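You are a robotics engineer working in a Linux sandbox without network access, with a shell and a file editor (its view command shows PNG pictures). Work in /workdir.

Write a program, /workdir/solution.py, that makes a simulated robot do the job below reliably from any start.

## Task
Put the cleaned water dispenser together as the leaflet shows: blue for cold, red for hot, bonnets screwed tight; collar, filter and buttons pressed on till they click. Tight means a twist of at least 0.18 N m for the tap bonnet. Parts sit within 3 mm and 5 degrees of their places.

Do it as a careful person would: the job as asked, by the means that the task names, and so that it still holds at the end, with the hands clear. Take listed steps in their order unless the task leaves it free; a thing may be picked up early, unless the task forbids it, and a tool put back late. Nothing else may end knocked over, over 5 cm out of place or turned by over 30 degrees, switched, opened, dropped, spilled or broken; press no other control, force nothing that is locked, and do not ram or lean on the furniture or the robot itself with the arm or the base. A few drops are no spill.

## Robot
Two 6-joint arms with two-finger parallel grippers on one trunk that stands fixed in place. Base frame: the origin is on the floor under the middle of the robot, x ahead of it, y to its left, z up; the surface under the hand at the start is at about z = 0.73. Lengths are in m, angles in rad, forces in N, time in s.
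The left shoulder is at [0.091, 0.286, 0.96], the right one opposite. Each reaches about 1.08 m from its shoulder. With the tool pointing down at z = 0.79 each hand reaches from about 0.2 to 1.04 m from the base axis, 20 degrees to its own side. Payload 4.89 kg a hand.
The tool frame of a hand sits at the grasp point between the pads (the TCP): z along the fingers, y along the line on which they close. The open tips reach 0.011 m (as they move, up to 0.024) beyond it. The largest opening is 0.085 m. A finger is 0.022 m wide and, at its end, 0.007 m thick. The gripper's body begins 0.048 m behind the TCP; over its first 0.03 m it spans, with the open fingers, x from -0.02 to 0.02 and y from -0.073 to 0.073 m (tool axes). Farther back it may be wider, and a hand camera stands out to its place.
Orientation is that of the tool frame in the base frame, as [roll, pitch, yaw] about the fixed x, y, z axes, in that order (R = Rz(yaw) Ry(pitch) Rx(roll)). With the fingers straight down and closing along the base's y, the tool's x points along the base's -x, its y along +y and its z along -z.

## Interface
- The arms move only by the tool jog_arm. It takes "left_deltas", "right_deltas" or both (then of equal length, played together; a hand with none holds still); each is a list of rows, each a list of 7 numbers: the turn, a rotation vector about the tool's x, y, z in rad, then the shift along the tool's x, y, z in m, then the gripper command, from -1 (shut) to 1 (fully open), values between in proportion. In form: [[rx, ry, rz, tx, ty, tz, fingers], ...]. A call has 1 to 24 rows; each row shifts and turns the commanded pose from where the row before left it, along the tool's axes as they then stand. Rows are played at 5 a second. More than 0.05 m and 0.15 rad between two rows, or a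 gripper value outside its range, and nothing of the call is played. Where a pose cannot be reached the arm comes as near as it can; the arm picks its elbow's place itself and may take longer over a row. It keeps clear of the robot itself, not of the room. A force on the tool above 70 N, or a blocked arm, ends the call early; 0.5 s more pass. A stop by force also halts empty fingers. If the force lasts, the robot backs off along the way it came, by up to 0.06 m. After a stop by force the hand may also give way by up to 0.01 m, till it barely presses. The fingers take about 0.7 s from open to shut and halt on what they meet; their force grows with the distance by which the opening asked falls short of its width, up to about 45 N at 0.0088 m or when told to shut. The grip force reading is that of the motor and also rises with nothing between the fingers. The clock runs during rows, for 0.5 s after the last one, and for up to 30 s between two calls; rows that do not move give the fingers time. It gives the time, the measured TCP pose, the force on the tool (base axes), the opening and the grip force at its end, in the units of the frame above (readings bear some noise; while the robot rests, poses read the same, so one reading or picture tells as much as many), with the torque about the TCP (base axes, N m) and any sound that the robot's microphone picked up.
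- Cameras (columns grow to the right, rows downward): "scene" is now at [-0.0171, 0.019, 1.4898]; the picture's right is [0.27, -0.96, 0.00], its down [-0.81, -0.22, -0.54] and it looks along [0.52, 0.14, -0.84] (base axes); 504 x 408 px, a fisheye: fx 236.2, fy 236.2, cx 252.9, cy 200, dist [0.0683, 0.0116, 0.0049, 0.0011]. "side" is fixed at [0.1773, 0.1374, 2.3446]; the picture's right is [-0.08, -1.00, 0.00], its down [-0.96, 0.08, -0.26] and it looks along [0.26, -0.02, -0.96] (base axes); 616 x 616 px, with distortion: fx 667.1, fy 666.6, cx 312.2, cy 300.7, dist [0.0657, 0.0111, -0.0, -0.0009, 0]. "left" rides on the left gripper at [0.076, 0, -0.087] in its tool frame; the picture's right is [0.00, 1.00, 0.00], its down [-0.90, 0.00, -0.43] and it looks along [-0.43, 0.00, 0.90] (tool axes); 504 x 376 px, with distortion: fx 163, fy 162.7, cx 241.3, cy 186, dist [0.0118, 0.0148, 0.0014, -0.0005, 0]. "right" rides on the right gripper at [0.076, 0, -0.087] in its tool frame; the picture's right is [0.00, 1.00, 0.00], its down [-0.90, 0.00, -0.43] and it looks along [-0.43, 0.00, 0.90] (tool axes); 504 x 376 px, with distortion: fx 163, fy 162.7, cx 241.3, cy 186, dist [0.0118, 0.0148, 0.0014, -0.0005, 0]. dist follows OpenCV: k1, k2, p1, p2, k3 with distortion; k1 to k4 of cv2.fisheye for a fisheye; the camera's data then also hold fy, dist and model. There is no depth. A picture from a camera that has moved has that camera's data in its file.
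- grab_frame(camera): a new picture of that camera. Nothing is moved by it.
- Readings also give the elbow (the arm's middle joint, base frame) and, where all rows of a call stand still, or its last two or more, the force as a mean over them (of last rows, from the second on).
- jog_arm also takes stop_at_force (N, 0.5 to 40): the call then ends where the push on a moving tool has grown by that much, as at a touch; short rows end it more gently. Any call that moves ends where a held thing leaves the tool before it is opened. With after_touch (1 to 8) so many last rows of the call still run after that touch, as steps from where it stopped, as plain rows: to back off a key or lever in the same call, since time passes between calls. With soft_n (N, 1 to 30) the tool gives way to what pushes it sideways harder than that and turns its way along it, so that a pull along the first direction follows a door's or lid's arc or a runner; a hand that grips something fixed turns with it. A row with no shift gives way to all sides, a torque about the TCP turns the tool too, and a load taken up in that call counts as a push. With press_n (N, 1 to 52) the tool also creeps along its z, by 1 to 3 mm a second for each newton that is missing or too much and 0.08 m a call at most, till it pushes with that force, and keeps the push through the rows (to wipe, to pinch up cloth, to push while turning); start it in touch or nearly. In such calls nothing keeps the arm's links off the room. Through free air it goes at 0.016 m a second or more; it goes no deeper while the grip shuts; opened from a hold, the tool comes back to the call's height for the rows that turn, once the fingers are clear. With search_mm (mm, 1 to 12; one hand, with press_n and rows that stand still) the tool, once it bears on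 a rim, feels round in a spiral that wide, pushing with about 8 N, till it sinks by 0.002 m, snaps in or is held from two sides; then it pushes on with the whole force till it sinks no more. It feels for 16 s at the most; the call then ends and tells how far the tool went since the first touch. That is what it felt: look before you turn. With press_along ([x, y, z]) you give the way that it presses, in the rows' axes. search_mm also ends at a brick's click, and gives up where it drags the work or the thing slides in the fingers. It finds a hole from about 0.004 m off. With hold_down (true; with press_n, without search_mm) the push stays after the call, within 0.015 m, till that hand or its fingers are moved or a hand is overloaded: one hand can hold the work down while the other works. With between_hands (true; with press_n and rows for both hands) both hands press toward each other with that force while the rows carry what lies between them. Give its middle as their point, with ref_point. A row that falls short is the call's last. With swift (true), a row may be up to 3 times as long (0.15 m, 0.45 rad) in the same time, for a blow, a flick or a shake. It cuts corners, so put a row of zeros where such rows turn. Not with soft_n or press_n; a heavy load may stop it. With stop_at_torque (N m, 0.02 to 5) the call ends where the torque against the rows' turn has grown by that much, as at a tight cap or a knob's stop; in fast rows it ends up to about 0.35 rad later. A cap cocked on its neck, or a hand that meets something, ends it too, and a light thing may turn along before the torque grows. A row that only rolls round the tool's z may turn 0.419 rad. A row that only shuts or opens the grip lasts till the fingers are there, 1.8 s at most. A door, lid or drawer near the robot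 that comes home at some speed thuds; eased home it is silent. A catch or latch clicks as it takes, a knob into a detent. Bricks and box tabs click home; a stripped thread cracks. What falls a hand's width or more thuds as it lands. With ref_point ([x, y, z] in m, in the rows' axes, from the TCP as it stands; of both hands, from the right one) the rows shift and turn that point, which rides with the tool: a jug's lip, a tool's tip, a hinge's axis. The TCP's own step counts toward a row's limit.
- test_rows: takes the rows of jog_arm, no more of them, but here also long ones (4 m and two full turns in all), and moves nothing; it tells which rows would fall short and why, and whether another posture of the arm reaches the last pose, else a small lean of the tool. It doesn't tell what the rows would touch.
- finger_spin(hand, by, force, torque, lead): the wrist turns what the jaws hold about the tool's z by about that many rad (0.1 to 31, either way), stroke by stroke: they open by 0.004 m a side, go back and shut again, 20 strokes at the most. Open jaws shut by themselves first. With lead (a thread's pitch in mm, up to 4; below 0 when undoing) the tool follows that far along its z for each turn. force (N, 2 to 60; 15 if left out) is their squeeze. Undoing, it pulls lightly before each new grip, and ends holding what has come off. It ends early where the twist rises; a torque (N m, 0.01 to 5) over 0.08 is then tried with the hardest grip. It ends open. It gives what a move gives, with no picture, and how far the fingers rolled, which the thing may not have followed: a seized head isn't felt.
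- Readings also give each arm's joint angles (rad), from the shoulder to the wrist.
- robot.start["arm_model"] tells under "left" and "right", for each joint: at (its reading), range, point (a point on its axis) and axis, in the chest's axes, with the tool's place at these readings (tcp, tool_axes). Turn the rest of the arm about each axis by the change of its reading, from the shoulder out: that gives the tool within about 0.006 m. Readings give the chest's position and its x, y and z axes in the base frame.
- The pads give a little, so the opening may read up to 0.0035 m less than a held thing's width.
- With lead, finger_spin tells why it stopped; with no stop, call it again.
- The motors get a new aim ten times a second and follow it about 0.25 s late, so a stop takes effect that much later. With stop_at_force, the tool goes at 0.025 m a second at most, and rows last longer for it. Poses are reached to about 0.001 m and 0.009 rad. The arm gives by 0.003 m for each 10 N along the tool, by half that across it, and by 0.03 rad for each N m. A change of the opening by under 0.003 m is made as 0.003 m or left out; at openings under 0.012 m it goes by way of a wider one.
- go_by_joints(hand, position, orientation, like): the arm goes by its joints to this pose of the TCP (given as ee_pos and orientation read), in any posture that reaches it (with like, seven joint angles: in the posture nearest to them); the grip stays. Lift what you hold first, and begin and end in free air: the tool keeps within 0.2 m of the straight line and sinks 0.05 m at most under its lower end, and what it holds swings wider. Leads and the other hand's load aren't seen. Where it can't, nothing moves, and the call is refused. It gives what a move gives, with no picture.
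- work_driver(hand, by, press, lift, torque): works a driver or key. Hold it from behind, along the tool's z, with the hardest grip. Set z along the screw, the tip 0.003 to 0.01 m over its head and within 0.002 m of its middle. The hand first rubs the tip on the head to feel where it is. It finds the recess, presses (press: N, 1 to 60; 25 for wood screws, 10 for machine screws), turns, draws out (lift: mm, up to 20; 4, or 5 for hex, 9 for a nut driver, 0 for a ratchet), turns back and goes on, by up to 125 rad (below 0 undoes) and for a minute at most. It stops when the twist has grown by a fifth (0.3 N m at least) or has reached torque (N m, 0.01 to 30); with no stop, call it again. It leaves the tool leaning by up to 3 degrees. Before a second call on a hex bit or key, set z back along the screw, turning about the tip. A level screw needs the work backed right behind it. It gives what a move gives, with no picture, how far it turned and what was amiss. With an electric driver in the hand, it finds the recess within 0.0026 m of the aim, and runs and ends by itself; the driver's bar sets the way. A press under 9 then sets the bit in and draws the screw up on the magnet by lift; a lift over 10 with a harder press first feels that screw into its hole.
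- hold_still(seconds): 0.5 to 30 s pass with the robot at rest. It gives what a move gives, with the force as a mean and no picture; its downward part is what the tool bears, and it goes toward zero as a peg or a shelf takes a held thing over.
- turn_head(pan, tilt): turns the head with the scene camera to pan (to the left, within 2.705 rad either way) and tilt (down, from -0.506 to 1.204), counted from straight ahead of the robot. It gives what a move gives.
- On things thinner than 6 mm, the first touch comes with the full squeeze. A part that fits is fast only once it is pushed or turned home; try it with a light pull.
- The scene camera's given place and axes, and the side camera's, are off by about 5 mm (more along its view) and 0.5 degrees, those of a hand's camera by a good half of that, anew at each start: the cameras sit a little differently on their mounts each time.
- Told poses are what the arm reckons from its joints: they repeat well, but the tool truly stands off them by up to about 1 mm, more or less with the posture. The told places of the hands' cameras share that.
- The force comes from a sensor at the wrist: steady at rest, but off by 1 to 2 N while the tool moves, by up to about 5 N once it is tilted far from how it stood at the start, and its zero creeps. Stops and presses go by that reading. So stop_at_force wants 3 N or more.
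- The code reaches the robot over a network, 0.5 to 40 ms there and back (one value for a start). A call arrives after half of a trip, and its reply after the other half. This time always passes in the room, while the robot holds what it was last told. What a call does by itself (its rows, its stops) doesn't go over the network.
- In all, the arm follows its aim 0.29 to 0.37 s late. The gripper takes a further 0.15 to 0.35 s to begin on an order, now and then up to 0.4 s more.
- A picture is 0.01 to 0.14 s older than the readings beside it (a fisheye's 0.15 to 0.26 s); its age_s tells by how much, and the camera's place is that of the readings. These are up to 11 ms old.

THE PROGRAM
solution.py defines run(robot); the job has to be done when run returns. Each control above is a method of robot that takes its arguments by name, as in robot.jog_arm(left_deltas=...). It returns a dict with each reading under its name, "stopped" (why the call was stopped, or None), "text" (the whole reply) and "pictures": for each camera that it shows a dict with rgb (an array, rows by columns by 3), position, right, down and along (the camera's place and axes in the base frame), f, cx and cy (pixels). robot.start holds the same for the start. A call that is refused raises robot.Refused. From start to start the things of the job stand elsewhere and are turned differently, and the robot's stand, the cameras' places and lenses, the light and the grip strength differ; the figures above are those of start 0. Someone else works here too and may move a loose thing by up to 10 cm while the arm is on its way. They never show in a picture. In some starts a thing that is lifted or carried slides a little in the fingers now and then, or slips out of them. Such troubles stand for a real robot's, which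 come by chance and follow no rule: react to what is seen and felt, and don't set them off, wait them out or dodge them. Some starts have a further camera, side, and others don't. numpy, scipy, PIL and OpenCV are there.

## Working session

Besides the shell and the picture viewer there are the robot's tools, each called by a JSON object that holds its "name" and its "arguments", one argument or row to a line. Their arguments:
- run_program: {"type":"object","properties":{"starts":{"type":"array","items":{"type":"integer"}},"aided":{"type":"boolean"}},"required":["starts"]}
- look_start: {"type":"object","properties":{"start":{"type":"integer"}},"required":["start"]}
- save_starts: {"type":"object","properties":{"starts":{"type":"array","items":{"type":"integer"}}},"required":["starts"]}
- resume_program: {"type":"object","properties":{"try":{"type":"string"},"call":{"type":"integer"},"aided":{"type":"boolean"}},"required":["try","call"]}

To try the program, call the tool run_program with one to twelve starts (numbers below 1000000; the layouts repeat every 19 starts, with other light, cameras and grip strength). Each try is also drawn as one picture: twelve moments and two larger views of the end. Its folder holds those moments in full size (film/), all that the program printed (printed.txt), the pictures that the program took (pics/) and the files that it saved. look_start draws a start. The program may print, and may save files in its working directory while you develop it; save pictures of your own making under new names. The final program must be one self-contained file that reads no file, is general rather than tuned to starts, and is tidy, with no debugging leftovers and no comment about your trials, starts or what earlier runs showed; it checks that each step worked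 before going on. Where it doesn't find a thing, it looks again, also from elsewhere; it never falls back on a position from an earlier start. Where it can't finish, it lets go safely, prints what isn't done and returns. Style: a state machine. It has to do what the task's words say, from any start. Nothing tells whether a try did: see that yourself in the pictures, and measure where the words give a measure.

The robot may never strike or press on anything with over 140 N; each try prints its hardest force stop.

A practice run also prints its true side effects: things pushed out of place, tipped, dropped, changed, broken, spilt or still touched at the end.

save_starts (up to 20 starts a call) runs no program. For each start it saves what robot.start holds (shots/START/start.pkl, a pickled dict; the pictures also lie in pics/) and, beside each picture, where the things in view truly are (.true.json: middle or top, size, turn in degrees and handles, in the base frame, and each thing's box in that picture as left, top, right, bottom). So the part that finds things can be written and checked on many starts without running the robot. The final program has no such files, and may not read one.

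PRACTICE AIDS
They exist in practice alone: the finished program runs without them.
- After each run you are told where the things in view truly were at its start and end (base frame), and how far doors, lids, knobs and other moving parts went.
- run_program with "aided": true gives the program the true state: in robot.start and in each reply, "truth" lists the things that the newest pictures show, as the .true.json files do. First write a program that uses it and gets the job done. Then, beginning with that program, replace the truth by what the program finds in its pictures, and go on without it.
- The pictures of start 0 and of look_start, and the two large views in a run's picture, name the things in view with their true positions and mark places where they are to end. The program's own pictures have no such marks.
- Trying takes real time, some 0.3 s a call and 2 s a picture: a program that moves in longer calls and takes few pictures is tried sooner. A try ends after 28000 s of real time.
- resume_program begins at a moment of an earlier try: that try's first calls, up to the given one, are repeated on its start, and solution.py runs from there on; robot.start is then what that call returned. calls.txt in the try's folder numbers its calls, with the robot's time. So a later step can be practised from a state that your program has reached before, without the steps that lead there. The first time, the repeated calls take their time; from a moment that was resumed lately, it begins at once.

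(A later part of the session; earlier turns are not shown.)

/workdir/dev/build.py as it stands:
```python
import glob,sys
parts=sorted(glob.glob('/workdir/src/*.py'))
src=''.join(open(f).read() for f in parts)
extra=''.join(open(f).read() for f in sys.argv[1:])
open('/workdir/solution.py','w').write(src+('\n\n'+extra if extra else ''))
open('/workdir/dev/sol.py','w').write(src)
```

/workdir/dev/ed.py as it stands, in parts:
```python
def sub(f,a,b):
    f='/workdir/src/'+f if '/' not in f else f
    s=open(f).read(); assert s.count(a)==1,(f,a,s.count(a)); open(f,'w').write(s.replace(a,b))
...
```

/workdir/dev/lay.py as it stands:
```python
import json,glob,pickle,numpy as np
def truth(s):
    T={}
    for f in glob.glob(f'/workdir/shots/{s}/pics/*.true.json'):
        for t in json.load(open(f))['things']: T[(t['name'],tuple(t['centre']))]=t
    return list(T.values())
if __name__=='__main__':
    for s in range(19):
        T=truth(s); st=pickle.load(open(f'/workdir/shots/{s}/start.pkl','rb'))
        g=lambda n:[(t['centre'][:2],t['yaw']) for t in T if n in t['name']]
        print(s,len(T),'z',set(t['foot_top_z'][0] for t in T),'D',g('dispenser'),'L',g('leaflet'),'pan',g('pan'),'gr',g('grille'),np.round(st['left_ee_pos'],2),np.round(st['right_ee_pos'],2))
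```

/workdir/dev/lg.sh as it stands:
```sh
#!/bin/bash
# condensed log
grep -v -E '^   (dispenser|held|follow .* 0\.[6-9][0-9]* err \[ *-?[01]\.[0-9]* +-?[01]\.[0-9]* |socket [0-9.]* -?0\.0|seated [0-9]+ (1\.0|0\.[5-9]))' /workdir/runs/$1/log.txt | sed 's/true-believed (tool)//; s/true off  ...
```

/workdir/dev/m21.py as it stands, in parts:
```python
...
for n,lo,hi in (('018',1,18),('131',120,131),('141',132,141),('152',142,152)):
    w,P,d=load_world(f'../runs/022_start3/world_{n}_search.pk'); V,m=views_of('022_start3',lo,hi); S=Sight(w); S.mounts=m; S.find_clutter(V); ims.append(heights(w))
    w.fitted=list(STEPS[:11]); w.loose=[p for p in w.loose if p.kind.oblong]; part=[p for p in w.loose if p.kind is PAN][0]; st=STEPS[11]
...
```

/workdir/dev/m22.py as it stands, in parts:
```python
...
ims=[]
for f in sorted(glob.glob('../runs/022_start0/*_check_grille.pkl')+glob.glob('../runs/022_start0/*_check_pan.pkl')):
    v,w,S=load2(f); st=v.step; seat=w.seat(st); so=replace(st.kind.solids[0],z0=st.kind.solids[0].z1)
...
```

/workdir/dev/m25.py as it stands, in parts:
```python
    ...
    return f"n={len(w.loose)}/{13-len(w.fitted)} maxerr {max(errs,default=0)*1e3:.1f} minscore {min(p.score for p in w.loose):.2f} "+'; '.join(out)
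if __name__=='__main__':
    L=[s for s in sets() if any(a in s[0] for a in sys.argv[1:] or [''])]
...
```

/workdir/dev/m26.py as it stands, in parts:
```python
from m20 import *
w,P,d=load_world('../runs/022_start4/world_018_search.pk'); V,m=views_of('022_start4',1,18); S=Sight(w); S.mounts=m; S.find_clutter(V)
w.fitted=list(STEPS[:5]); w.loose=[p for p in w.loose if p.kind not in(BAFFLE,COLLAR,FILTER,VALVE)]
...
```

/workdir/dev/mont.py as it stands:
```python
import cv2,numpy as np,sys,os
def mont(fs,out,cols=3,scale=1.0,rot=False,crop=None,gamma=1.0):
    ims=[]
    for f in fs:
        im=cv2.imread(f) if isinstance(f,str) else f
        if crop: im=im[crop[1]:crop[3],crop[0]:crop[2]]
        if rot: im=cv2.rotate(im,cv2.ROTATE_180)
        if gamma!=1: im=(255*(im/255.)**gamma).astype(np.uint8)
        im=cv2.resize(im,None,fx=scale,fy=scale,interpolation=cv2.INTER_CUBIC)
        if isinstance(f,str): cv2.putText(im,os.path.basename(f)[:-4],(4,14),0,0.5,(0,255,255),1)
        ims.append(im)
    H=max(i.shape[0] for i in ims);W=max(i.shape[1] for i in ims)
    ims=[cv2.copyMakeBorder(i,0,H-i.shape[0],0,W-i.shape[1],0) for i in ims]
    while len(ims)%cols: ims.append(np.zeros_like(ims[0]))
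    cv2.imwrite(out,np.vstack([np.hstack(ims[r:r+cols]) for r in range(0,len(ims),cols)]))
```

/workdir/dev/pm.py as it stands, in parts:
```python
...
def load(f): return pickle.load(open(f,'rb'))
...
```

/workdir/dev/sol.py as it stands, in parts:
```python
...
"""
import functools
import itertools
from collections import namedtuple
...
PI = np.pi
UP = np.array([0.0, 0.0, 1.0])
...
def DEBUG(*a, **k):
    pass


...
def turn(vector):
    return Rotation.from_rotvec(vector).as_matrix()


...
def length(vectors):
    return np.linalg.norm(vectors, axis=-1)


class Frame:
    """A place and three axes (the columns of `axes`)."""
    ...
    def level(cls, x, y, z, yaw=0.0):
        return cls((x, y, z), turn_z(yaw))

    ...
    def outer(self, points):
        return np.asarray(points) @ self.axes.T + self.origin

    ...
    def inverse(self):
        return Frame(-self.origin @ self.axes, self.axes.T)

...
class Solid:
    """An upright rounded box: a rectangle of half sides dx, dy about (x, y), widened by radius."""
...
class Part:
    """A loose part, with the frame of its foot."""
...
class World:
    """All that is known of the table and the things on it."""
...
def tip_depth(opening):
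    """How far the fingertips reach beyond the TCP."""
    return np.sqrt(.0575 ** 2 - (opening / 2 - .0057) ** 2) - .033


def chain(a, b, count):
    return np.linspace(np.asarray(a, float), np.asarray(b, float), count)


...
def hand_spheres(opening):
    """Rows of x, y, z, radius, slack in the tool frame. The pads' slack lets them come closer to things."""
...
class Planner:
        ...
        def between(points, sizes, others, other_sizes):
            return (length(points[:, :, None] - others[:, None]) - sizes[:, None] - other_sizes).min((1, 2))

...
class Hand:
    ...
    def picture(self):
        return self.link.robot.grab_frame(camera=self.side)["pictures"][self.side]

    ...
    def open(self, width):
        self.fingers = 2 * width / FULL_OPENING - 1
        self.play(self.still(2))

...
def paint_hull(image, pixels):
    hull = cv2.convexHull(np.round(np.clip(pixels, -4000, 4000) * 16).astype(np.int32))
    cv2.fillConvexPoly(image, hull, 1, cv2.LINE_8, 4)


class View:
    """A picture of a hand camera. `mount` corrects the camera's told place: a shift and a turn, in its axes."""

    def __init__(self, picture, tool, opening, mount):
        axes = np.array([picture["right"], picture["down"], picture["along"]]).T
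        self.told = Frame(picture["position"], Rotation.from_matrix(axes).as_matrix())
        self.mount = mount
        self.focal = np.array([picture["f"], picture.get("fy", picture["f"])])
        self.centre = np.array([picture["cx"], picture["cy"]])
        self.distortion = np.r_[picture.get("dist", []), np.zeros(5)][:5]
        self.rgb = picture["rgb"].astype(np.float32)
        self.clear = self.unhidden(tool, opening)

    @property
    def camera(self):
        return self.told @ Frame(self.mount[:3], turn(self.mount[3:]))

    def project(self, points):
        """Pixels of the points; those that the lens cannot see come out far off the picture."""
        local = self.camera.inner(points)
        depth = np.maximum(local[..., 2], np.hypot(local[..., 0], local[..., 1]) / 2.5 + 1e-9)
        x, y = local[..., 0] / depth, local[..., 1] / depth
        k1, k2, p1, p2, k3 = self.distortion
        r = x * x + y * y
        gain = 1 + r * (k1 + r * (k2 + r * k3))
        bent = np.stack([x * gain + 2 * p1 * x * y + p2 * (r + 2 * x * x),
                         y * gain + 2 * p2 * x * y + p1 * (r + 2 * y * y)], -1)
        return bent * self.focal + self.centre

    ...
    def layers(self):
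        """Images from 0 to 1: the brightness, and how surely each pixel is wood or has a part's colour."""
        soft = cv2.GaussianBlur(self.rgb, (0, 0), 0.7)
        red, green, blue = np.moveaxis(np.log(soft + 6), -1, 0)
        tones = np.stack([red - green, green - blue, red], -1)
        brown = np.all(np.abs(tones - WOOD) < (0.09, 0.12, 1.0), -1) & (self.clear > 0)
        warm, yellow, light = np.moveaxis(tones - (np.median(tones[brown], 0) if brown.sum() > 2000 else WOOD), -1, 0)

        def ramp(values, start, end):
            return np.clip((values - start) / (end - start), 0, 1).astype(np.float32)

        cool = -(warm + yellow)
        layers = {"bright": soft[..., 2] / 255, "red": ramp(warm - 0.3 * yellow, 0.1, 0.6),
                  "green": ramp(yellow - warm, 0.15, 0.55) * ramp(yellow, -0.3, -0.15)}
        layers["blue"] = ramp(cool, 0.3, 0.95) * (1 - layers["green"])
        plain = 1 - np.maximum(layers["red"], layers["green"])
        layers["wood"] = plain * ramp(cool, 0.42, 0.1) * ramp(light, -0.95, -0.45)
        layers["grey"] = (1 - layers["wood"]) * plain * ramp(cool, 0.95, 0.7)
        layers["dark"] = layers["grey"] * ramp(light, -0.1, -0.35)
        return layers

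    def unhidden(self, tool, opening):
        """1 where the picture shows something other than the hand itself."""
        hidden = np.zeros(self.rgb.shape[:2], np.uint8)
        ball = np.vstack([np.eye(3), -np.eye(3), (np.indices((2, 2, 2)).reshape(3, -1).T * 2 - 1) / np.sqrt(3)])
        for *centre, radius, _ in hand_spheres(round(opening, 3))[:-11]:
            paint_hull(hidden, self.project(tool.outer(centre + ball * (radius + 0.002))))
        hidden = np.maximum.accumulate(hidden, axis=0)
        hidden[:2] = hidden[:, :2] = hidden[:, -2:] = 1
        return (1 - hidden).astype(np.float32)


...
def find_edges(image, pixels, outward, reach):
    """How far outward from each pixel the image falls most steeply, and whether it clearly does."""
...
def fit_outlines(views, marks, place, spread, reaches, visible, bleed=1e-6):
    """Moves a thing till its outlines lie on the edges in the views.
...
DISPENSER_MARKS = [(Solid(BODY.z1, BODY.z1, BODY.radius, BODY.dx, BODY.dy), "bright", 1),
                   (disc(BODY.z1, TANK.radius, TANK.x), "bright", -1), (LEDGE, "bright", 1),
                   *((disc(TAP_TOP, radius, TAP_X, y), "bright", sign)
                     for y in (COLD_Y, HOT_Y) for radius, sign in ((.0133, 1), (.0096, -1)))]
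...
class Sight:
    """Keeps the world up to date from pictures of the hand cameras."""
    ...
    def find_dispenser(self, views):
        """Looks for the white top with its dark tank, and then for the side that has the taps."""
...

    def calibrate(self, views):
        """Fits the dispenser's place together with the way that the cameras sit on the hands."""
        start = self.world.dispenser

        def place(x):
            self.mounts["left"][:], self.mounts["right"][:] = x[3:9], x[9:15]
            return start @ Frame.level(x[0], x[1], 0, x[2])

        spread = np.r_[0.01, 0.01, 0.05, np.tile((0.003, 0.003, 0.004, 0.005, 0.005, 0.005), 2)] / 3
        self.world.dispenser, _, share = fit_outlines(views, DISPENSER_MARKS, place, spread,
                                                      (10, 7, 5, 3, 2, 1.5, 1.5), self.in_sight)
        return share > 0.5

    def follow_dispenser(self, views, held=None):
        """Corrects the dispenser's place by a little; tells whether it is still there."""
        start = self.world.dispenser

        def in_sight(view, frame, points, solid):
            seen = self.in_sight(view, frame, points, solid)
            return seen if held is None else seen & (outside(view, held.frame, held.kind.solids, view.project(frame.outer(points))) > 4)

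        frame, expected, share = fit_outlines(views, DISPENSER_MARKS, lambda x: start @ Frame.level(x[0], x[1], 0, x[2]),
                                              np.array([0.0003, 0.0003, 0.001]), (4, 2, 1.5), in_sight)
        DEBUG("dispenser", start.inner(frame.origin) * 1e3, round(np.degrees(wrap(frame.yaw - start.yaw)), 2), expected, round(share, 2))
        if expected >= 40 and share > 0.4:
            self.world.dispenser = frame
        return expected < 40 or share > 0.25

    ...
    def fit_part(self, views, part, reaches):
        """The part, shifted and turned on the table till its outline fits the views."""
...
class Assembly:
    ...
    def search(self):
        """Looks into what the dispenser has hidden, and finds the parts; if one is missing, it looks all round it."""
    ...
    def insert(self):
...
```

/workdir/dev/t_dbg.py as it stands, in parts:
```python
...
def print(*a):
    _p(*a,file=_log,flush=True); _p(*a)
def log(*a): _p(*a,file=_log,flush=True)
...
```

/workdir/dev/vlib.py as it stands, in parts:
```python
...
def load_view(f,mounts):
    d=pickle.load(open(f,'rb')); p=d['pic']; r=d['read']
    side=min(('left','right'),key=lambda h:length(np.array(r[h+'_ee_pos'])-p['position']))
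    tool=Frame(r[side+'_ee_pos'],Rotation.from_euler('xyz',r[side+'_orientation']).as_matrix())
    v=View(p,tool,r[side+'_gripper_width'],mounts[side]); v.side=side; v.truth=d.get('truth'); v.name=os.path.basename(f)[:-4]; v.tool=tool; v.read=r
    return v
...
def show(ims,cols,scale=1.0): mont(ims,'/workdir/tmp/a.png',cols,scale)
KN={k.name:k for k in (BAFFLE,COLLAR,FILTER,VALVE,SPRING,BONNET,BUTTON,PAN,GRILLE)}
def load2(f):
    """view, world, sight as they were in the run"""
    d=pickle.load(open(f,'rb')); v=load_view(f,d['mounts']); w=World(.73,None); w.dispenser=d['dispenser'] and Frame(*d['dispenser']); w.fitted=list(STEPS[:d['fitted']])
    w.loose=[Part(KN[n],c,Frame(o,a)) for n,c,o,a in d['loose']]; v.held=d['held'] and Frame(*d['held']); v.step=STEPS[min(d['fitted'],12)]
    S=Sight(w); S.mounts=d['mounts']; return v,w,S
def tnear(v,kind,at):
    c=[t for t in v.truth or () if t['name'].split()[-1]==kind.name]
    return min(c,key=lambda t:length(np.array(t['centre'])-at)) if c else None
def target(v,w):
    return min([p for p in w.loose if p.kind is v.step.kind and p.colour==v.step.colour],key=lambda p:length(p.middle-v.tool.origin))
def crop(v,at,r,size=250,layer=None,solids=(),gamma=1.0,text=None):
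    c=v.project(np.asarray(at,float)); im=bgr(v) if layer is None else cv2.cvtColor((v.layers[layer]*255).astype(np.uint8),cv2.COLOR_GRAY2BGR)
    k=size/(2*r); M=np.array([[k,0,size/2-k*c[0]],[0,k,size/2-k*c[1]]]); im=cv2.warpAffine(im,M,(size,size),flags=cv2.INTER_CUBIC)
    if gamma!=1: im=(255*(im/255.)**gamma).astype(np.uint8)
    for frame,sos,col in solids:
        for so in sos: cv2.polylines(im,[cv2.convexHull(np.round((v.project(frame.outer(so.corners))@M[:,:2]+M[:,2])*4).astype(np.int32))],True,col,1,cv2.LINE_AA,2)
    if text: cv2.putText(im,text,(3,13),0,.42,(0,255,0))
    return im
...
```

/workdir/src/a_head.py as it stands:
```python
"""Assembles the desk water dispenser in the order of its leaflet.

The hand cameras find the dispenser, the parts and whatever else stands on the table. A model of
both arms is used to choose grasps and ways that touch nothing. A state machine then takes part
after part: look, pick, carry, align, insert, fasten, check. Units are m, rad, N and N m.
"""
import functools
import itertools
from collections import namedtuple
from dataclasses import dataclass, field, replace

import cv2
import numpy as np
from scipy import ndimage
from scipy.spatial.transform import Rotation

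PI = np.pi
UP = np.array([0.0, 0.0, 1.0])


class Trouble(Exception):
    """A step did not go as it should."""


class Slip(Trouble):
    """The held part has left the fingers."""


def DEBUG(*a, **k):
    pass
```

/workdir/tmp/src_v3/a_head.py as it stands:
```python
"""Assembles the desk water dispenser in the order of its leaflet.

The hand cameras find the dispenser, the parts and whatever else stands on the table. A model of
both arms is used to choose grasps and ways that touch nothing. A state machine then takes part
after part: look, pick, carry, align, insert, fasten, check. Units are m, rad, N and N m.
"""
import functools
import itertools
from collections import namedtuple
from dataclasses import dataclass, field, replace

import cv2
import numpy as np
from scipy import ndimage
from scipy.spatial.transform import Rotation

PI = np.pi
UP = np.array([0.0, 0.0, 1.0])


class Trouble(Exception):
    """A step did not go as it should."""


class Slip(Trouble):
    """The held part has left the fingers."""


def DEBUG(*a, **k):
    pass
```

```bash
cd /workdir; dev/lg.sh 023_start99 150 | tr -s ' ' | sed -n '/^drip pan t 1742/,$p' | head -12; grep -n -i 'search_mm' runs/023_start108/calls.txt | cut -c1-250 | head -5; cd dev; cat > m27.py <<'E'
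from vlib import *
ims=[]
for r,pat in (('023_start108','*_grasp_spring'),('023_start99','*_grasp_spring'),('023_start98','*_grasp_spring')):
    for f in sorted(glob.glob(f'../runs/{r}/{pat}.pkl'))[:3 if r[-2:]!='08' else 2]:
        v,w,S=load2(f); p=target(v,w)
        ims.append(crop(v,p.middle,30,200,solids=[(p.frame,p.kind.solids,(0,255,0))],text=r[9:]+' '+v.name[:3])); ims.append(crop(v,p.middle,30,200,layer='grey'))
for f in sorted(glob.glob('../runs/023_start110/*_pan.pkl'))[:2]+sorted(glob.glob('../runs/023_start98/*_grasp_pan.pkl'))[1:2]+sorted(glob.glob('../runs/023_start98/*_inspect_pan.pkl'))[1:2]:
    v,w,S=load2(f); p=target(v,w); ims.append(crop(v,p.middle,110,200,solids=[(p.frame,p.kind.solids,(0,255,0))],gamma=.6,text=v.name)); ims.append(crop(v,p.middle,110,200,layer='dark'))
show(ims,8)
E
python m27.py
```

```text
drip pan t 1742 cpu 86 left cost 0.9 lean 50 50 
 aligned [ 1.7 -0.1 1.9] tilt 0 off [-0.1 -4.9]
 dipped [153. 69.7 20.1] [-1. -0.7 -1.7]
drip pan: it does not find the rail
 at t 1781 D [180.9 64. 53.2] w 0.0028 ['snap']
 no route left [ 967.9 169.2 813.4 1570.1 960. ] [655.8 322.3 787.1 -0. 872.7]
 no route left [ 967.9 169.2 813.4 1570.1 960. ] [705.8 372.3 787.1 -0. 872.7]
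 no route left [ 967.9 169.2 813.4 1570.1 960. ] [705.8 322.3 787.1 -0. 872.7]
 no route left [ 967.9 169.2 813.4 1570.1 960. ] [ 503.9 187.8 787.1 -1047.2 872.7]
drip pan: the left hand is hemmed in
 at t 1805 D [180.8 82. 95.2] w 0.0028 ['snap']
 no route left [ 967.3 186. 854.8 1568.1 960. ] [655.8 322.3 787.1 -0. 872.7]
```

View /workdir/tmp/a.png

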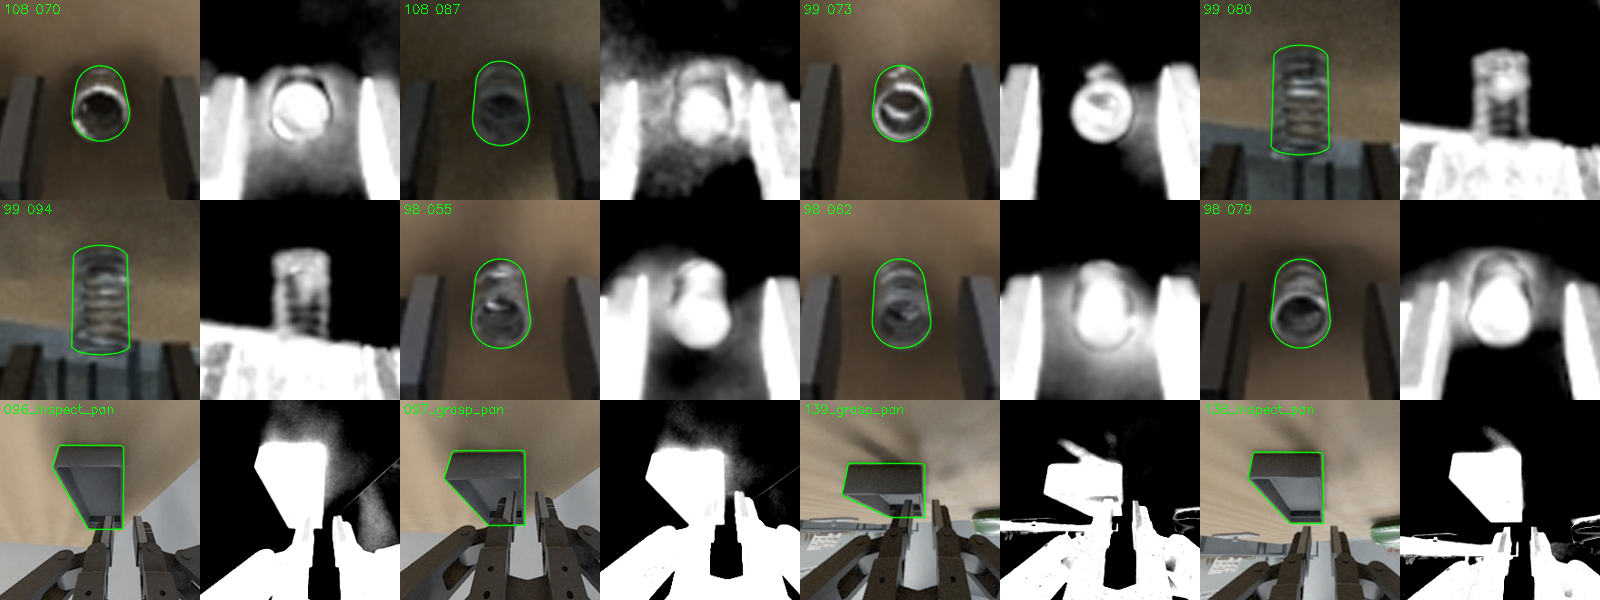

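```bash
cd /workdir/dev; cat > m28.py <<'E'
from vlib import *
ims=[]
for r,n in (('023_start98',1),('023_start98',8),('023_start99',1),('023_start99',8),('023_start108',2),('023_start106',2)):
    fs=sorted(glob.glob(f'../runs/{r}/*.pkl')); m=pickle.load(open(fs[20],'rb'))['mounts']; v=load_view(fs[n],m); o=v.read[v.side+'_gripper_width']; tip=tip_depth(o)
    for s in (-1,1):
        so=Solid(tip-.0375,tip,0,.011,.0035,y=s*(o/2+.0035))
        ims.append(crop(v,v.tool.outer((0.005,s*(o/2+.004),tip-.012)),32,320,solids=[(v.tool,[so],(0,255,0))],gamma=.5,text=f'{r[9:]} {v.side} {o}'))
show(ims,4)
E
python m28.py
```

```text
(no output)
```

View /workdir/tmp/a.png

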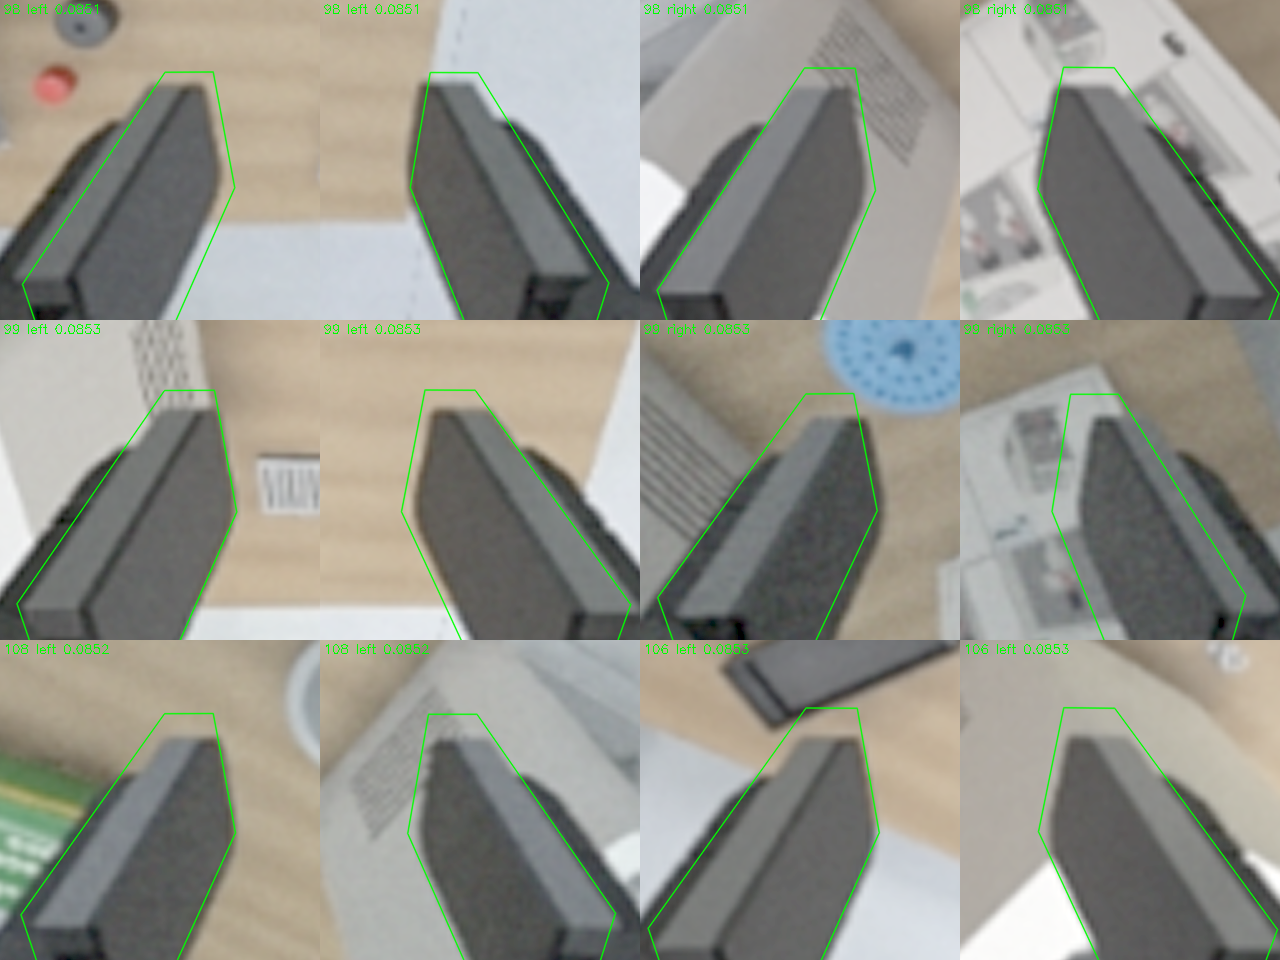

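```bash
cd /workdir/dev; cat > m29.py <<'E'
from vlib import *
import copy
runs=sorted(glob.glob('../runs/023_*'))+['../runs/022_start0','../runs/022_start3','../runs/022_start4']
def edges(v,geo):
    """signed offsets (px, outward) of the four visible pad edges for both fingers"""
    near,far,dz,inner,outer=geo; o=v.read[v.side+'_gripper_width']; tip=tip_depth(o)+dz; out=[]
    img=cv2.GaussianBlur(v.rgb[...,0],(0,0),.7)/255
    for s in (-1,1):
        yi,yo=s*(o/2+inner),s*(o/2+outer); c=v.project(v.tool.outer((0,s*(o/2+.002),tip-.01)))
        for a,b,lo,hi in (((near,yi,tip),(near,yo,tip),.3,.7),((near,yi,tip),(far,yi,tip),.25,.75),((far,yi,tip),(far,yi,tip-.03),.15,.9),((near,yo,tip),(near,yo,tip-.01),.2,.55)):
            P=v.project(v.tool.outer(chain(a,b,2))); d=P[1]-P[0]; n=np.array([d[1],-d[0]])/length(d); n*=np.sign(n@(P.mean(0)-c))
            px=v.project(v.tool.outer(np.array(a)+np.linspace(lo,hi,7)[:,None]*(np.array(b)-a)))
            off,ok=find_edges(img,px,-np.tile(n,(7,1)),6); out.append(-np.median(off[ok]) if ok.sum()>3 else np.nan)
    return out
R=[]
for geo in ((.011,-.011,0,0,.007),(.0075,-.0095,0,0.0,.006)):
  R=[]
  for r in runs:
    fs=sorted(glob.glob(r+'/*.pkl')); m=pickle.load(open(fs[20],'rb'))['mounts']; V=[load_view(f,m) for f in fs[:12]]
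    for side in m: R.append(np.nanmedian([edges(v,geo) for v in V if v.side==side],0))
  R=np.array(R); print(geo,'\n',R.mean(0),'\n',R.std(0))
print(R[:8])
E
python m29.py
```

```text
(0.011, -0.011, 0, 0, 0.007) 
 [-3.59 -0.15  0.28 -1.85 -3.4  -0.64 -0.42 -1.26] 
 [0.94 1.06 1.27 1.33 1.06 1.12 0.98 1.2 ]
(0.0075, -0.0095, 0, 0.0, 0.006) 
 [ 0.41 -0.13  1.26  2.54  0.47 -0.63  0.55  3.24] 
 [0.97 1.05 1.29 1.31 0.96 1.11 1.01 1.13]
[[ 0.09  0.67  2.26  1.64 -0.08 -2.22 -0.88  4.17]
 [ 1.62  0.07  0.8   3.87  1.22 -1.81 -0.88  5.38]
 [ 0.45  0.68  1.95  2.47  0.88 -1.93 -0.76  4.97]
 [-0.41  1.11  3.11  1.12 -0.52 -1.22  0.57  3.15]
 [ 1.29 -1.24 -0.44  3.16  1.14 -0.42  0.5   4.47]
 [ 1.41  0.53  1.29  2.43  1.27  2.36  2.14  2.23]
 [ 0.84  0.31  0.95  3.41  0.67 -0.13  1.02  3.15]
 [-0.02  1.68  3.11  0.81 -0.14  0.27  0.17  3.34]]
```

```bash
cd /workdir/dev; cat > /tmp/e4.py <<'E'
import sys; sys.path.insert(0,'/workdir/dev')
from ed import *
between('f1_view.py','class View:','    def project(self, points):','''class View:
    """A picture of a hand camera.

    `mount` corrects the camera's told place, in the tool's axes: a shift, and a turn about the TCP.
    """

    def __init__(self, picture, tool, opening, mount):
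        axes = np.array([picture["right"], picture["down"], picture["along"]]).T
        self.told = tool.inverse() @ Frame(picture["position"], Rotation.from_matrix(axes).as_matrix())
        self.tool, self.opening, self.mount = tool, opening, mount
        self.focal = np.array([picture["f"], picture.get("fy", picture["f"])])
        self.centre = np.array([picture["cx"], picture["cy"]])
        self.distortion = np.r_[picture.get("dist", []), np.zeros(5)][:5]
        self.rgb = picture["rgb"].astype(np.float32)
        self.clear = self.unhidden()

    @property
    def camera(self):
        return self.tool @ Frame(self.mount[:3], turn(self.mount[3:])) @ self.told

''')
sub('f1_view.py','def unhidden(self, tool, opening):','def unhidden(self):')
sub('f1_view.py','hand_spheres(round(opening, 3))[:-11]:\n            paint_hull(hidden, self.project(tool.outer(','hand_spheres(round(self.opening, 3))[:-11]:\n            paint_hull(hidden, self.project(self.tool.outer(')
sub('f1_view.py','layers = {"bright": soft[..., 2] / 255, "red"','layers = {"bright": soft[..., 2] / 255, "lit": soft[..., 0] / 255, "red"')
sub('a_head.py','import functools\n','import copy\nimport functools\n')
between('f2_sight.py','    def calibrate(self, views):','    def follow_dispenser(','''    def fingers_offset(self, view):
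        """How far from their true place, in the tool's axes, the view shows the open fingertips."""
        bare, tip = copy.copy(view), tip_depth(view.opening)
        bare.clear = np.ones_like(view.clear)
        pads = [(Solid(tip - .03, tip, 0, .0095, .003, -.0015, side * (view.opening / 2 + .0033)), "lit", -1) for side in (-1, 1)]

        def in_sight(_view, _frame, points, _solid):
            return (points[:, 2] > tip - 1e-5) | (np.abs(points[:, 1]) < view.opening / 2 + .001) & (points[:, 2] > tip - .028)

        frame, _, _ = fit_outlines([bare], pads, lambda x: view.tool @ Frame.level(*x[:3]), np.full(3, 0.004), (8, 5, 3, 2, 2), in_sight)
        return view.tool.inner(frame.origin)

    def calibrate(self, views):
        """The fingertips tell how each camera is shifted on its hand, and the dispenser how it is turned."""
        for mount in self.mounts.values():
            mount[:3] -= np.median([self.fingers_offset(view) for view in views if view.mount is mount] or [np.zeros(3)], axis=0)
        start = self.world.dispenser

        def place(x):
            self.mounts["left"][3:], self.mounts["right"][3:] = x[3:6], x[6:9]
            return start @ Frame.level(x[0], x[1], 0, x[2])

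        spread = np.r_[0.003, 0.003, 0.015, np.full(6, 0.002)]
        self.world.dispenser, _, share = fit_outlines(views, DISPENSER_MARKS, place, spread,
                                                      (10, 7, 5, 3, 2, 1.5, 1.5), self.in_sight)
        DEBUG("calibrated", round(share, 2))
        return share > 0.5

''')
E
cp sol.py sol_old.py; python /tmp/e4.py; python build.py; cat > m30.py <<'E'
# accuracy of the calibration: replays the grasp and align pictures of aided runs
from vlib import *
import sol
def dtruth(v):
    for t in v.truth or ():
        if 'dispenser' in t['name']:
            a=np.radians(t['yaw'])-PI/2; c=t['centre']; return Frame.level(c[0]-.045*np.cos(a),c[1]-.045*np.sin(a),0.73,a)
def calib(r):
    fs=sorted(glob.glob(r+'/*.pkl')); w=World(.73,None); S=Sight(w); V=[load_view(f,S.mounts) for f in fs[:18] if 'survey' in f or 'calibrate' in f]
    S.find_dispenser(V[:12]); S.calibrate(V[:12]); S.calibrate(V); return S,V
def replay(r,S):
    fs=sorted(glob.glob(r+'/*.pkl')); out=[]; D=S.world.dispenser; last=None
    for i,f in enumerate(fs):
        n=os.path.basename(f)
        if '_grasp_' in n and '_held_' in fs[min(i+1,len(fs)-1)]:
            v,w,_=load2(f); v.mount=S.mounts[v.side]; w.dispenser=D; S.world=w; p=target(v,w); t=tnear(v,p.kind,p.middle)
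            q=S.fit_part([v],p,(8,4,2,2)); last=None
            if t and not t['tilt']: last=dict(run=r[8:],kind=p.kind.name,side=v.side,lean=np.degrees(np.arctan2(v.tool.axes[2,0],-v.tool.axes[2,2])),part=hor(v,q.middle-t['centre'])); out.append(last)
        if '_align_' in n and last:
            v,w,_=load2(f); v.mount=S.mounts[v.side]; w.dispenser=D; S.world=w; T=dtruth(v); st=v.step
            if T is None or length(T.origin-D.origin)>.004: continue
            last['seat0']=hor(v,D.outer(st.seat)-T.outer(st.seat)); S.follow_dispenser([v],Part(st.kind,st.colour,v.tool@v.held)); last['seat']=hor(v,w.dispenser.outer(st.seat)-T.outer(st.seat))
    return out
def hor(v,e):
    y=v.tool.axes[:,1]; return np.array([e@np.cross(UP,y),e@y])*1e3
def report(R):
    R=[x for x in R if 'seat' in x]
    for name,f in (('part',lambda x:x['part']),('seat0',lambda x:x['seat0']),('seat',lambda x:x['seat']),('off0',lambda x:x['seat0']-x['part']*(1,0)),('off',lambda x:x['seat']-x['part']*(1,0))):
        print(name,' | '.join(f"{k[:4]} {np.mean([f(x)[0] for x in R if x['kind']==k]):+.1f}±{np.std([f(x)[0] for x in R if x['kind']==k]):.1f},{np.sqrt(np.mean([f(x)[1]**2 for x in R if x['kind']==k])):.1f}" for k in KN),
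              'rms',np.sqrt(np.mean([f(x)**2 for x in R if not KN[x['kind']].oblong],0)),'>2:',sum(length(f(x))>2 for x in R if not KN[x['kind']].oblong),'of',len(R))
runs=[r for r in sorted(glob.glob('../runs/023_*')) if not r.endswith('99')]
if __name__=='__main__':
    R=[]; C={}
    for r in runs:
        S,V=calib(r); T=next(filter(None,map(dtruth,V))); C[r]=({k:m.copy() for k,m in S.mounts.items()},S.world.dispenser.origin,S.world.dispenser.axes); print(r[8:],T.inner(S.world.dispenser.origin)*1e3,*(m*1e3 for m in S.mounts.values()),flush=True); R+=replay(r,S)
    pickle.dump((R,C),open('../tmp/acc.pk','wb')); report(R)
E
time python m30.py
```

```text
023_start100 [-0.04  0.76  0.  ] [ 0.78  2.61 -5.5  -5.92 -2.21  3.73] [-2.   -0.89  1.01 -1.71  1.52  3.27]
023_start101 [ 0.28 -0.03  0.  ] [ 0.18 -2.11 -3.7   2.2   3.01  1.47] [ 1.42  1.37 -2.1   3.9  -3.16 -0.23]
023_start106 [0.75 0.7  0.  ] [-2.02 -0.71  3.86  2.39  4.67 -6.21] [ 3.78 -0.98 -2.91  3.66  0.27 -3.86]
023_start107 [-0.68 -0.11  0.  ] [-2.03  2.44 -1.61 -1.63 -1.38 -5.43] [ 2.82 -2.11 -4.96  2.57  0.32  2.83]
023_start108 [-0.22 -0.78  0.  ] [ 0.08  0.91 -2.62  1.13  1.39  2.94] [ 2.39 -2.83 -0.27 -0.43 -8.55 -0.97]
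023_start109 [-0.44 -0.34  0.  ] [-0.04  3.58 -1.73 -0.13 -1.42  0.92] [ 0.07 -2.51 -1.42 -1.44 -2.55  7.06]
023_start110 [0.48 0.86 0.  ] [-2.18 -0.66 -2.77 -1.93  6.72 -1.88] [ 0.13 -0.8  -2.9   2.13 -4.55 -0.74]
023_start111 [-0.09  0.29  0.  ] [-0.21  0.11 -2.47 -0.65 -3.27 -2.58] [ 4.38 -0.03 -3.93 -0.51  4.33 -6.18]
023_start112 [-1.08  0.68  0.  ] [ 0.91 -0.14 -0.54 -0.63 -3.04  1.3 ] [ 2.49 -1.55 -3.12  0.57 -5.7  -1.86]
023_start95 [0.22 0.37 0.  ] [-4.3  -1.23  3.38 -4.34 -3.71  2.09] [ 2.65  1.35 -0.36  0.16  3.69  0.46]
023_start98 [1.31 0.69 0.  ] [ 4.54  4.24 -2.36 -0.5   4.5  -1.31] [ 1.31 -2.97  1.86 -0.74 -2.37 -8.57]
part baff +1.1±0.7,0.4 | coll +1.0±0.5,0.5 | filt +0.5±1.1,0.9 | valv -0.7±1.2,0.8 | spri -0.4±1.1,1.0 | bonn +0.7±0.8,0.6 | butt +0.0±0.7,0.7 | pan +2.1±2.0,3.0 | gril +0.0±0.7,1.0 rms [1.15 0.77] >2: 16 of 144
seat0 baff +0.0±0.6,0.6 | coll +0.0±0.7,0.5 | filt +0.0±0.7,0.5 | valv -0.1±0.6,0.6 | spri +0.1±0.6,0.6 | bonn +0.0±0.9,0.5 | butt -0.9±0.8,0.9 | pan -0.1±0.6,1.0 | gril +0.1±0.7,1.4 rms [0.8  0.66] >2: 7 of 144
seat baff -0.1±0.9,0.7 | coll -0.2±0.6,0.6 | filt +0.1±0.7,0.4 | valv -0.1±0.6,0.7 | spri +0.1±0.8,0.6 | bonn -0.0±0.8,0.6 | butt -0.6±0.8,0.8 | pan -0.0±0.6,1.0 | gril +0.1±0.7,1.4 rms [0.79 0.65] >2: 2 of 144
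off0 baff -1.1±0.7,0.6 | coll -0.9±0.9,0.5 | filt -0.5±1.2,0.5 | valv +0.7±1.0,0.6 | spri +0.5±0.9,0.6 | bonn -0.7±1.0,0.5 | butt -0.9±1.2,0.9 | pan -2.2±2.3,1.0 | gril +0.0±0.9,1.4 rms [1.25 0.66] >2: 17 of 144
off baff -1.2±1.0,0.7 | coll -1.1±0.9,0.6 | filt -0.4±1.3,0.4 | valv +0.7±1.2,0.7 | spri +0.5±1.0,0.6 | bonn -0.7±0.9,0.6 | butt -0.6±1.2,0.8 | pan -2.1±2.3,1.0 | gril +0.0±0.9,1.4 rms [1.29 0.65] >2: 15 of 144
real	0m56.779s
user	0m55.878s
sys	0m0.678s
```

```bash
cd /workdir/dev; python - <<'E'
import re,glob,numpy as np
o=[]
for f in glob.glob('../runs/023_*/log.txt'):
    if '99' in f: continue
    lab=''
    for l in open(f):
        if re.match(r'^\w.* t \d+ cpu',l): lab=l.split(' t ')[0]
        m=re.search(r'aligned.*\(D\) \[(.*)\]',l)
        if m and lab not in('drip pan','grille'): o.append(np.array(m[1].split(),float))
o=np.array(o); print('old off rms',np.sqrt((o**2).sum(1).mean()),(np.hypot(*o.T)>2).sum(),len(o))
E
sed -i 's/side \* (view.opening \/ 2 + .0033)/side * (view.opening \/ 2 + .0028)/' ../src/f2_sight.py; python build.py; python m30.py | tail -5; cat > m31.py <<'E'
from m30 import *
R,C=pickle.load(open('../tmp/acc.pk','rb')); print(np.mean([m for c in C.values() for m in c[0].values()],0)*1e3,np.std([m for c in C.values() for m in c[0].values()],0)*1e3)
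for k in KN: print(k,' '.join(f"{x['lean']:.0f}:{x['part'][0]:+.1f}" for x in sorted(R,key=lambda x:x['lean']) if x['kind']==k))
for r in C:
  for s in ('left','right'): print(r[-3:],s[0],' '.join(f"{x['kind'][:3]}{x['part'][0]:+.1f}/{x['seat'][0]:+.1f}" for x in R if x['run']==r[8:] and x['side']==s and 'seat' in x and not KN[x['kind']].oblong))
E
python m31.py
```

```text
old off rms 1.6156018975989797 24 118
part baff +0.8±0.6,0.4 | coll +0.2±0.5,0.5 | filt +0.4±1.1,1.0 | valv -1.1±1.3,0.8 | spri -0.5±1.1,1.0 | bonn +0.7±0.8,0.6 | butt -0.1±0.8,0.7 | pan +1.3±2.0,3.3 | gril +0.0±0.6,1.0 rms [1.17 0.79] >2: 18 of 144
seat0 baff -0.4±0.6,0.7 | coll -0.3±0.7,0.6 | filt -0.3±0.7,0.5 | valv -0.4±0.5,0.6 | spri -0.3±0.6,0.7 | bonn -0.5±0.9,0.6 | butt -1.3±0.8,0.9 | pan -0.1±0.6,1.2 | gril +0.0±0.8,1.7 rms [0.96 0.68] >2: 10 of 144
seat baff -1.0±0.8,0.6 | coll -1.1±0.6,0.6 | filt -0.5±0.7,0.6 | valv -0.5±0.6,0.8 | spri -0.3±0.6,0.7 | bonn -0.5±0.9,0.6 | butt -1.0±0.8,0.8 | pan -0.3±0.8,1.2 | gril +0.0±0.8,1.7 rms [1.01 0.69] >2: 7 of 144
off0 baff -1.2±1.0,0.7 | coll -0.6±0.8,0.6 | filt -0.8±1.3,0.5 | valv +0.6±1.1,0.6 | spri +0.2±1.0,0.7 | bonn -1.2±1.2,0.6 | butt -1.2±1.1,0.9 | pan -1.3±2.0,1.2 | gril -0.0±1.0,1.7 rms [1.41 0.68] >2: 22 of 144
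off baff -1.8±1.1,0.6 | coll -1.3±0.7,0.6 | filt -0.9±1.3,0.6 | valv +0.6±1.2,0.8 | spri +0.3±1.0,0.7 | bonn -1.2±1.1,0.6 | butt -0.9±1.1,0.8 | pan -1.6±2.2,1.2 | gril -0.0±1.0,1.7 rms [1.48 0.69] >2: 27 of 144
[-0.27 -0.13 -0.36 -0.51  0.85 -0.47] [2.23 1.99 2.35 2.09 3.36 3.46]
baffle -0:+0.4 -0:+1.7 -0:-0.3 -0:-0.0 0:+1.5 0:+0.9 0:+0.8 0:+0.4 0:+1.2 0:+1.0 10:+1.4
collar -0:-0.0 -0:-0.7 0:-0.1 0:+0.6 0:-0.1 0:+0.8 0:+1.2 0:+0.3 0:-0.1 0:+0.3 0:+0.1 0:+0.3
filter -30:+2.3 -20:+0.7 -0:+0.4 -0:+1.3 0:+0.5 0:+0.7 0:-0.3 0:-2.2 0:+0.1 0:+0.4 0:+0.8
valve -30:-5.3 -20:-1.8 -20:-1.9 -20:-0.6 -10:-2.4 -10:+0.2 -0:-0.6 -0:-2.4 -0:-1.1 -0:-1.5 -0:-2.1 -0:-0.9 0:-0.4 0:-1.0 0:-1.6 0:-1.2 0:-0.5 0:-0.5 10:+1.1 10:+1.2 20:-0.0 20:-0.3
spring -40:+2.1 -30:-2.3 -20:-0.5 -20:-2.1 -10:-0.3 -0:-0.3 -0:-1.0 -0:-1.8 -0:-2.4 -0:-0.1 0:-0.8 0:+0.7 0:-0.7 0:-0.6 0:-0.2 0:+0.0 0:-1.1 10:+1.8 10:-1.0 10:-0.3 10:-0.2 20:-0.6
bonnet -20:-1.4 -10:-0.0 -10:-0.3 -10:+0.2 -10:-0.0 -10:+0.6 -0:+1.2 -0:+2.0 -0:+2.3 -0:+0.3 -0:+1.6 -0:+0.7 -0:+0.7 -0:+0.1 -0:+1.5 0:+0.7 0:+0.4 0:+1.7 0:+1.1 0:+0.6 0:+0.9 20:+1.3
button -30:-0.6 -30:-2.0 -20:-0.2 -10:-0.4 -10:-2.1 -0:+0.5 -0:+0.1 -0:+0.6 -0:-0.2 -0:+0.7 -0:+0.1 -0:-0.1 -0:+0.5 0:-0.1 0:+0.3 0:+0.4 0:+0.4 10:-0.7 20:+0.2 20:-0.1
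pan -45:+2.0 -45:+2.3 -45:+2.1 -45:+2.4 -45:+1.3 -45:+1.9 -45:+2.3 -45:+1.8 -45:+1.8 -40:+5.3 -40:-0.6 -40:-0.0 -40:+2.6 -40:+2.0 -35:-0.9 -35:-0.5 -0:+0.5 55:-4.1
grille -45:-0.3 -0:-2.2 0:+0.4 0:-1.4 50:-0.4 55:+0.1 55:-0.7 55:+0.5 55:+0.3 55:+1.1 55:-0.8 55:+0.6
100 l col-0.0/+0.2 fil+0.5/+0.8 val-0.3/+0.6 bon+0.6/+1.6
100 r baf+1.4/-1.7 val+1.2/-0.8 spr-0.2/-0.8 spr-1.0/-0.9 bon+2.3/-0.3 but-0.2/-1.7 but-0.6/-0.9
101 l baf+1.2/-0.8 fil+1.3/-0.5 spr-1.0/-0.3 spr-0.3/-0.6 but+0.6/-1.7
101 r col-0.1/-1.5 val-1.6/-0.7 val-0.5/-0.8 bon+1.1/-1.1 bon+1.6/-1.8 but+0.5/-1.6
106 l baf+1.7/-1.3 val-1.1/-0.6 spr-2.3/-0.7 but-2.1/-1.4 but+0.5/-1.5
106 r col+0.6/-1.5 fil+2.3/-1.0 val-1.5/-0.8 spr+2.1/-0.5 bon+0.6/-0.9 bon+0.7/-0.6
107 l baf+0.4/-1.6 fil+0.4/-1.2 val-2.1/-0.8 spr-0.6/-0.6 but+0.3/-1.2
107 r col+0.3/-1.2 val-2.4/-0.5 spr-0.8/-0.6 bon+0.7/-1.2 bon-1.4/-1.6 but+0.1/-1.3
108 l col+0.1/-1.9 fil+0.7/-1.1 val+1.1/+0.4 val+0.2/-0.9
108 r baf+0.8/+0.0 spr-0.6/+0.4
109 l baf+0.9/-2.1 val-1.0/-0.6 val-0.9/-0.6 spr-0.3/-0.6 spr-0.5/-0.7 but+0.4/-1.4 but+0.4/-1.3
109 r col+1.2/-0.9 fil+0.1/-0.5 bon+0.3/-0.4 bon-0.0/-0.6
110 l baf+1.0/-0.8 fil-2.2/-0.5 val-0.6/+0.1 val-1.2/-0.0 spr+0.7/+0.0 spr-0.1/+0.1 bon+1.2/+0.5 but-2.0/-0.3
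110 r col+0.8/-1.0 bon+0.1/-0.0 but-0.2/-0.9
111 l baf+1.5/-0.7 val-0.6/-0.6 spr-2.1/-0.6 bon+1.5/-0.3 bon+2.0/-0.6 but-0.1/-1.8
111 r col+0.3/-1.7 fil+0.4/-1.3 val-1.9/-1.1 spr+0.0/-0.8 but-0.4/-1.9
112 l baf-0.3/-1.7 fil-0.3/-1.2 val-2.4/-1.2 spr-2.4/-1.2 spr-1.8/-1.1 bon+0.4/-0.6 but+0.2/-1.7 but-0.1/-1.6
112 r col-0.7/-1.1 val-5.3/-0.9 bon+1.7/-0.5
t95 l baf+0.4/-0.9 val-0.4/+0.1 spr-1.1/+0.2 spr-0.7/+0.3 but+0.7/+0.5
t95 r col-0.1/-0.7 fil+0.7/-0.0 val-0.5/+0.4 bon+0.9/+0.3 bon+0.2/+0.4 but+0.1/+0.5
t98 l col+0.3/-0.5 fil+0.8/+0.6 bon+1.3/+1.3 but-0.1/+0.1
t98 r baf-0.0/+0.9 val-1.8/-1.4 val-0.0/+0.8 spr-0.2/+1.1 spr+1.8/+1.0 spr-0.3/+1.0 bon-0.0/-1.9 bon-0.3/-1.5 but-0.7/+0.3
```

```bash
cd /workdir/dev; cat > m32.py <<'E'
from m30 import *
R,C=pickle.load(open('../tmp/acc.pk','rb')); ims=[]
for r,k in (('112','valve'),('107','valve'),('110','filter'),('106','filter'),('112','spring'),('111','bonnet'),('106','spring'),('106','button')):
    r='../runs/023_start'+r
    for f in sorted(glob.glob(f'{r}/*_grasp_{k}.pkl'))[-2 if k=='valve' or r.endswith('106') and k=='spring' else -1:]:
        v,w,S=load2(f); v.mount=C[r][0][v.side]; p=target(v,w); t=tnear(v,p.kind,p.middle); q=S.fit_part([v],p,(8,4,2,2)); T=Frame.level(*t['centre'][:2],.73)
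        so=[(T,p.kind.solids,(0,255,0)),(q.frame,p.kind.solids,(0,0,255))]
        ims.append(crop(v,p.middle,42,260,solids=so,gamma=.6,text=f"{r[-3:]} {hor(v,q.middle-t['centre'])}"))
show(ims,6)
E
python m32.py
```

```text
(no output)
```

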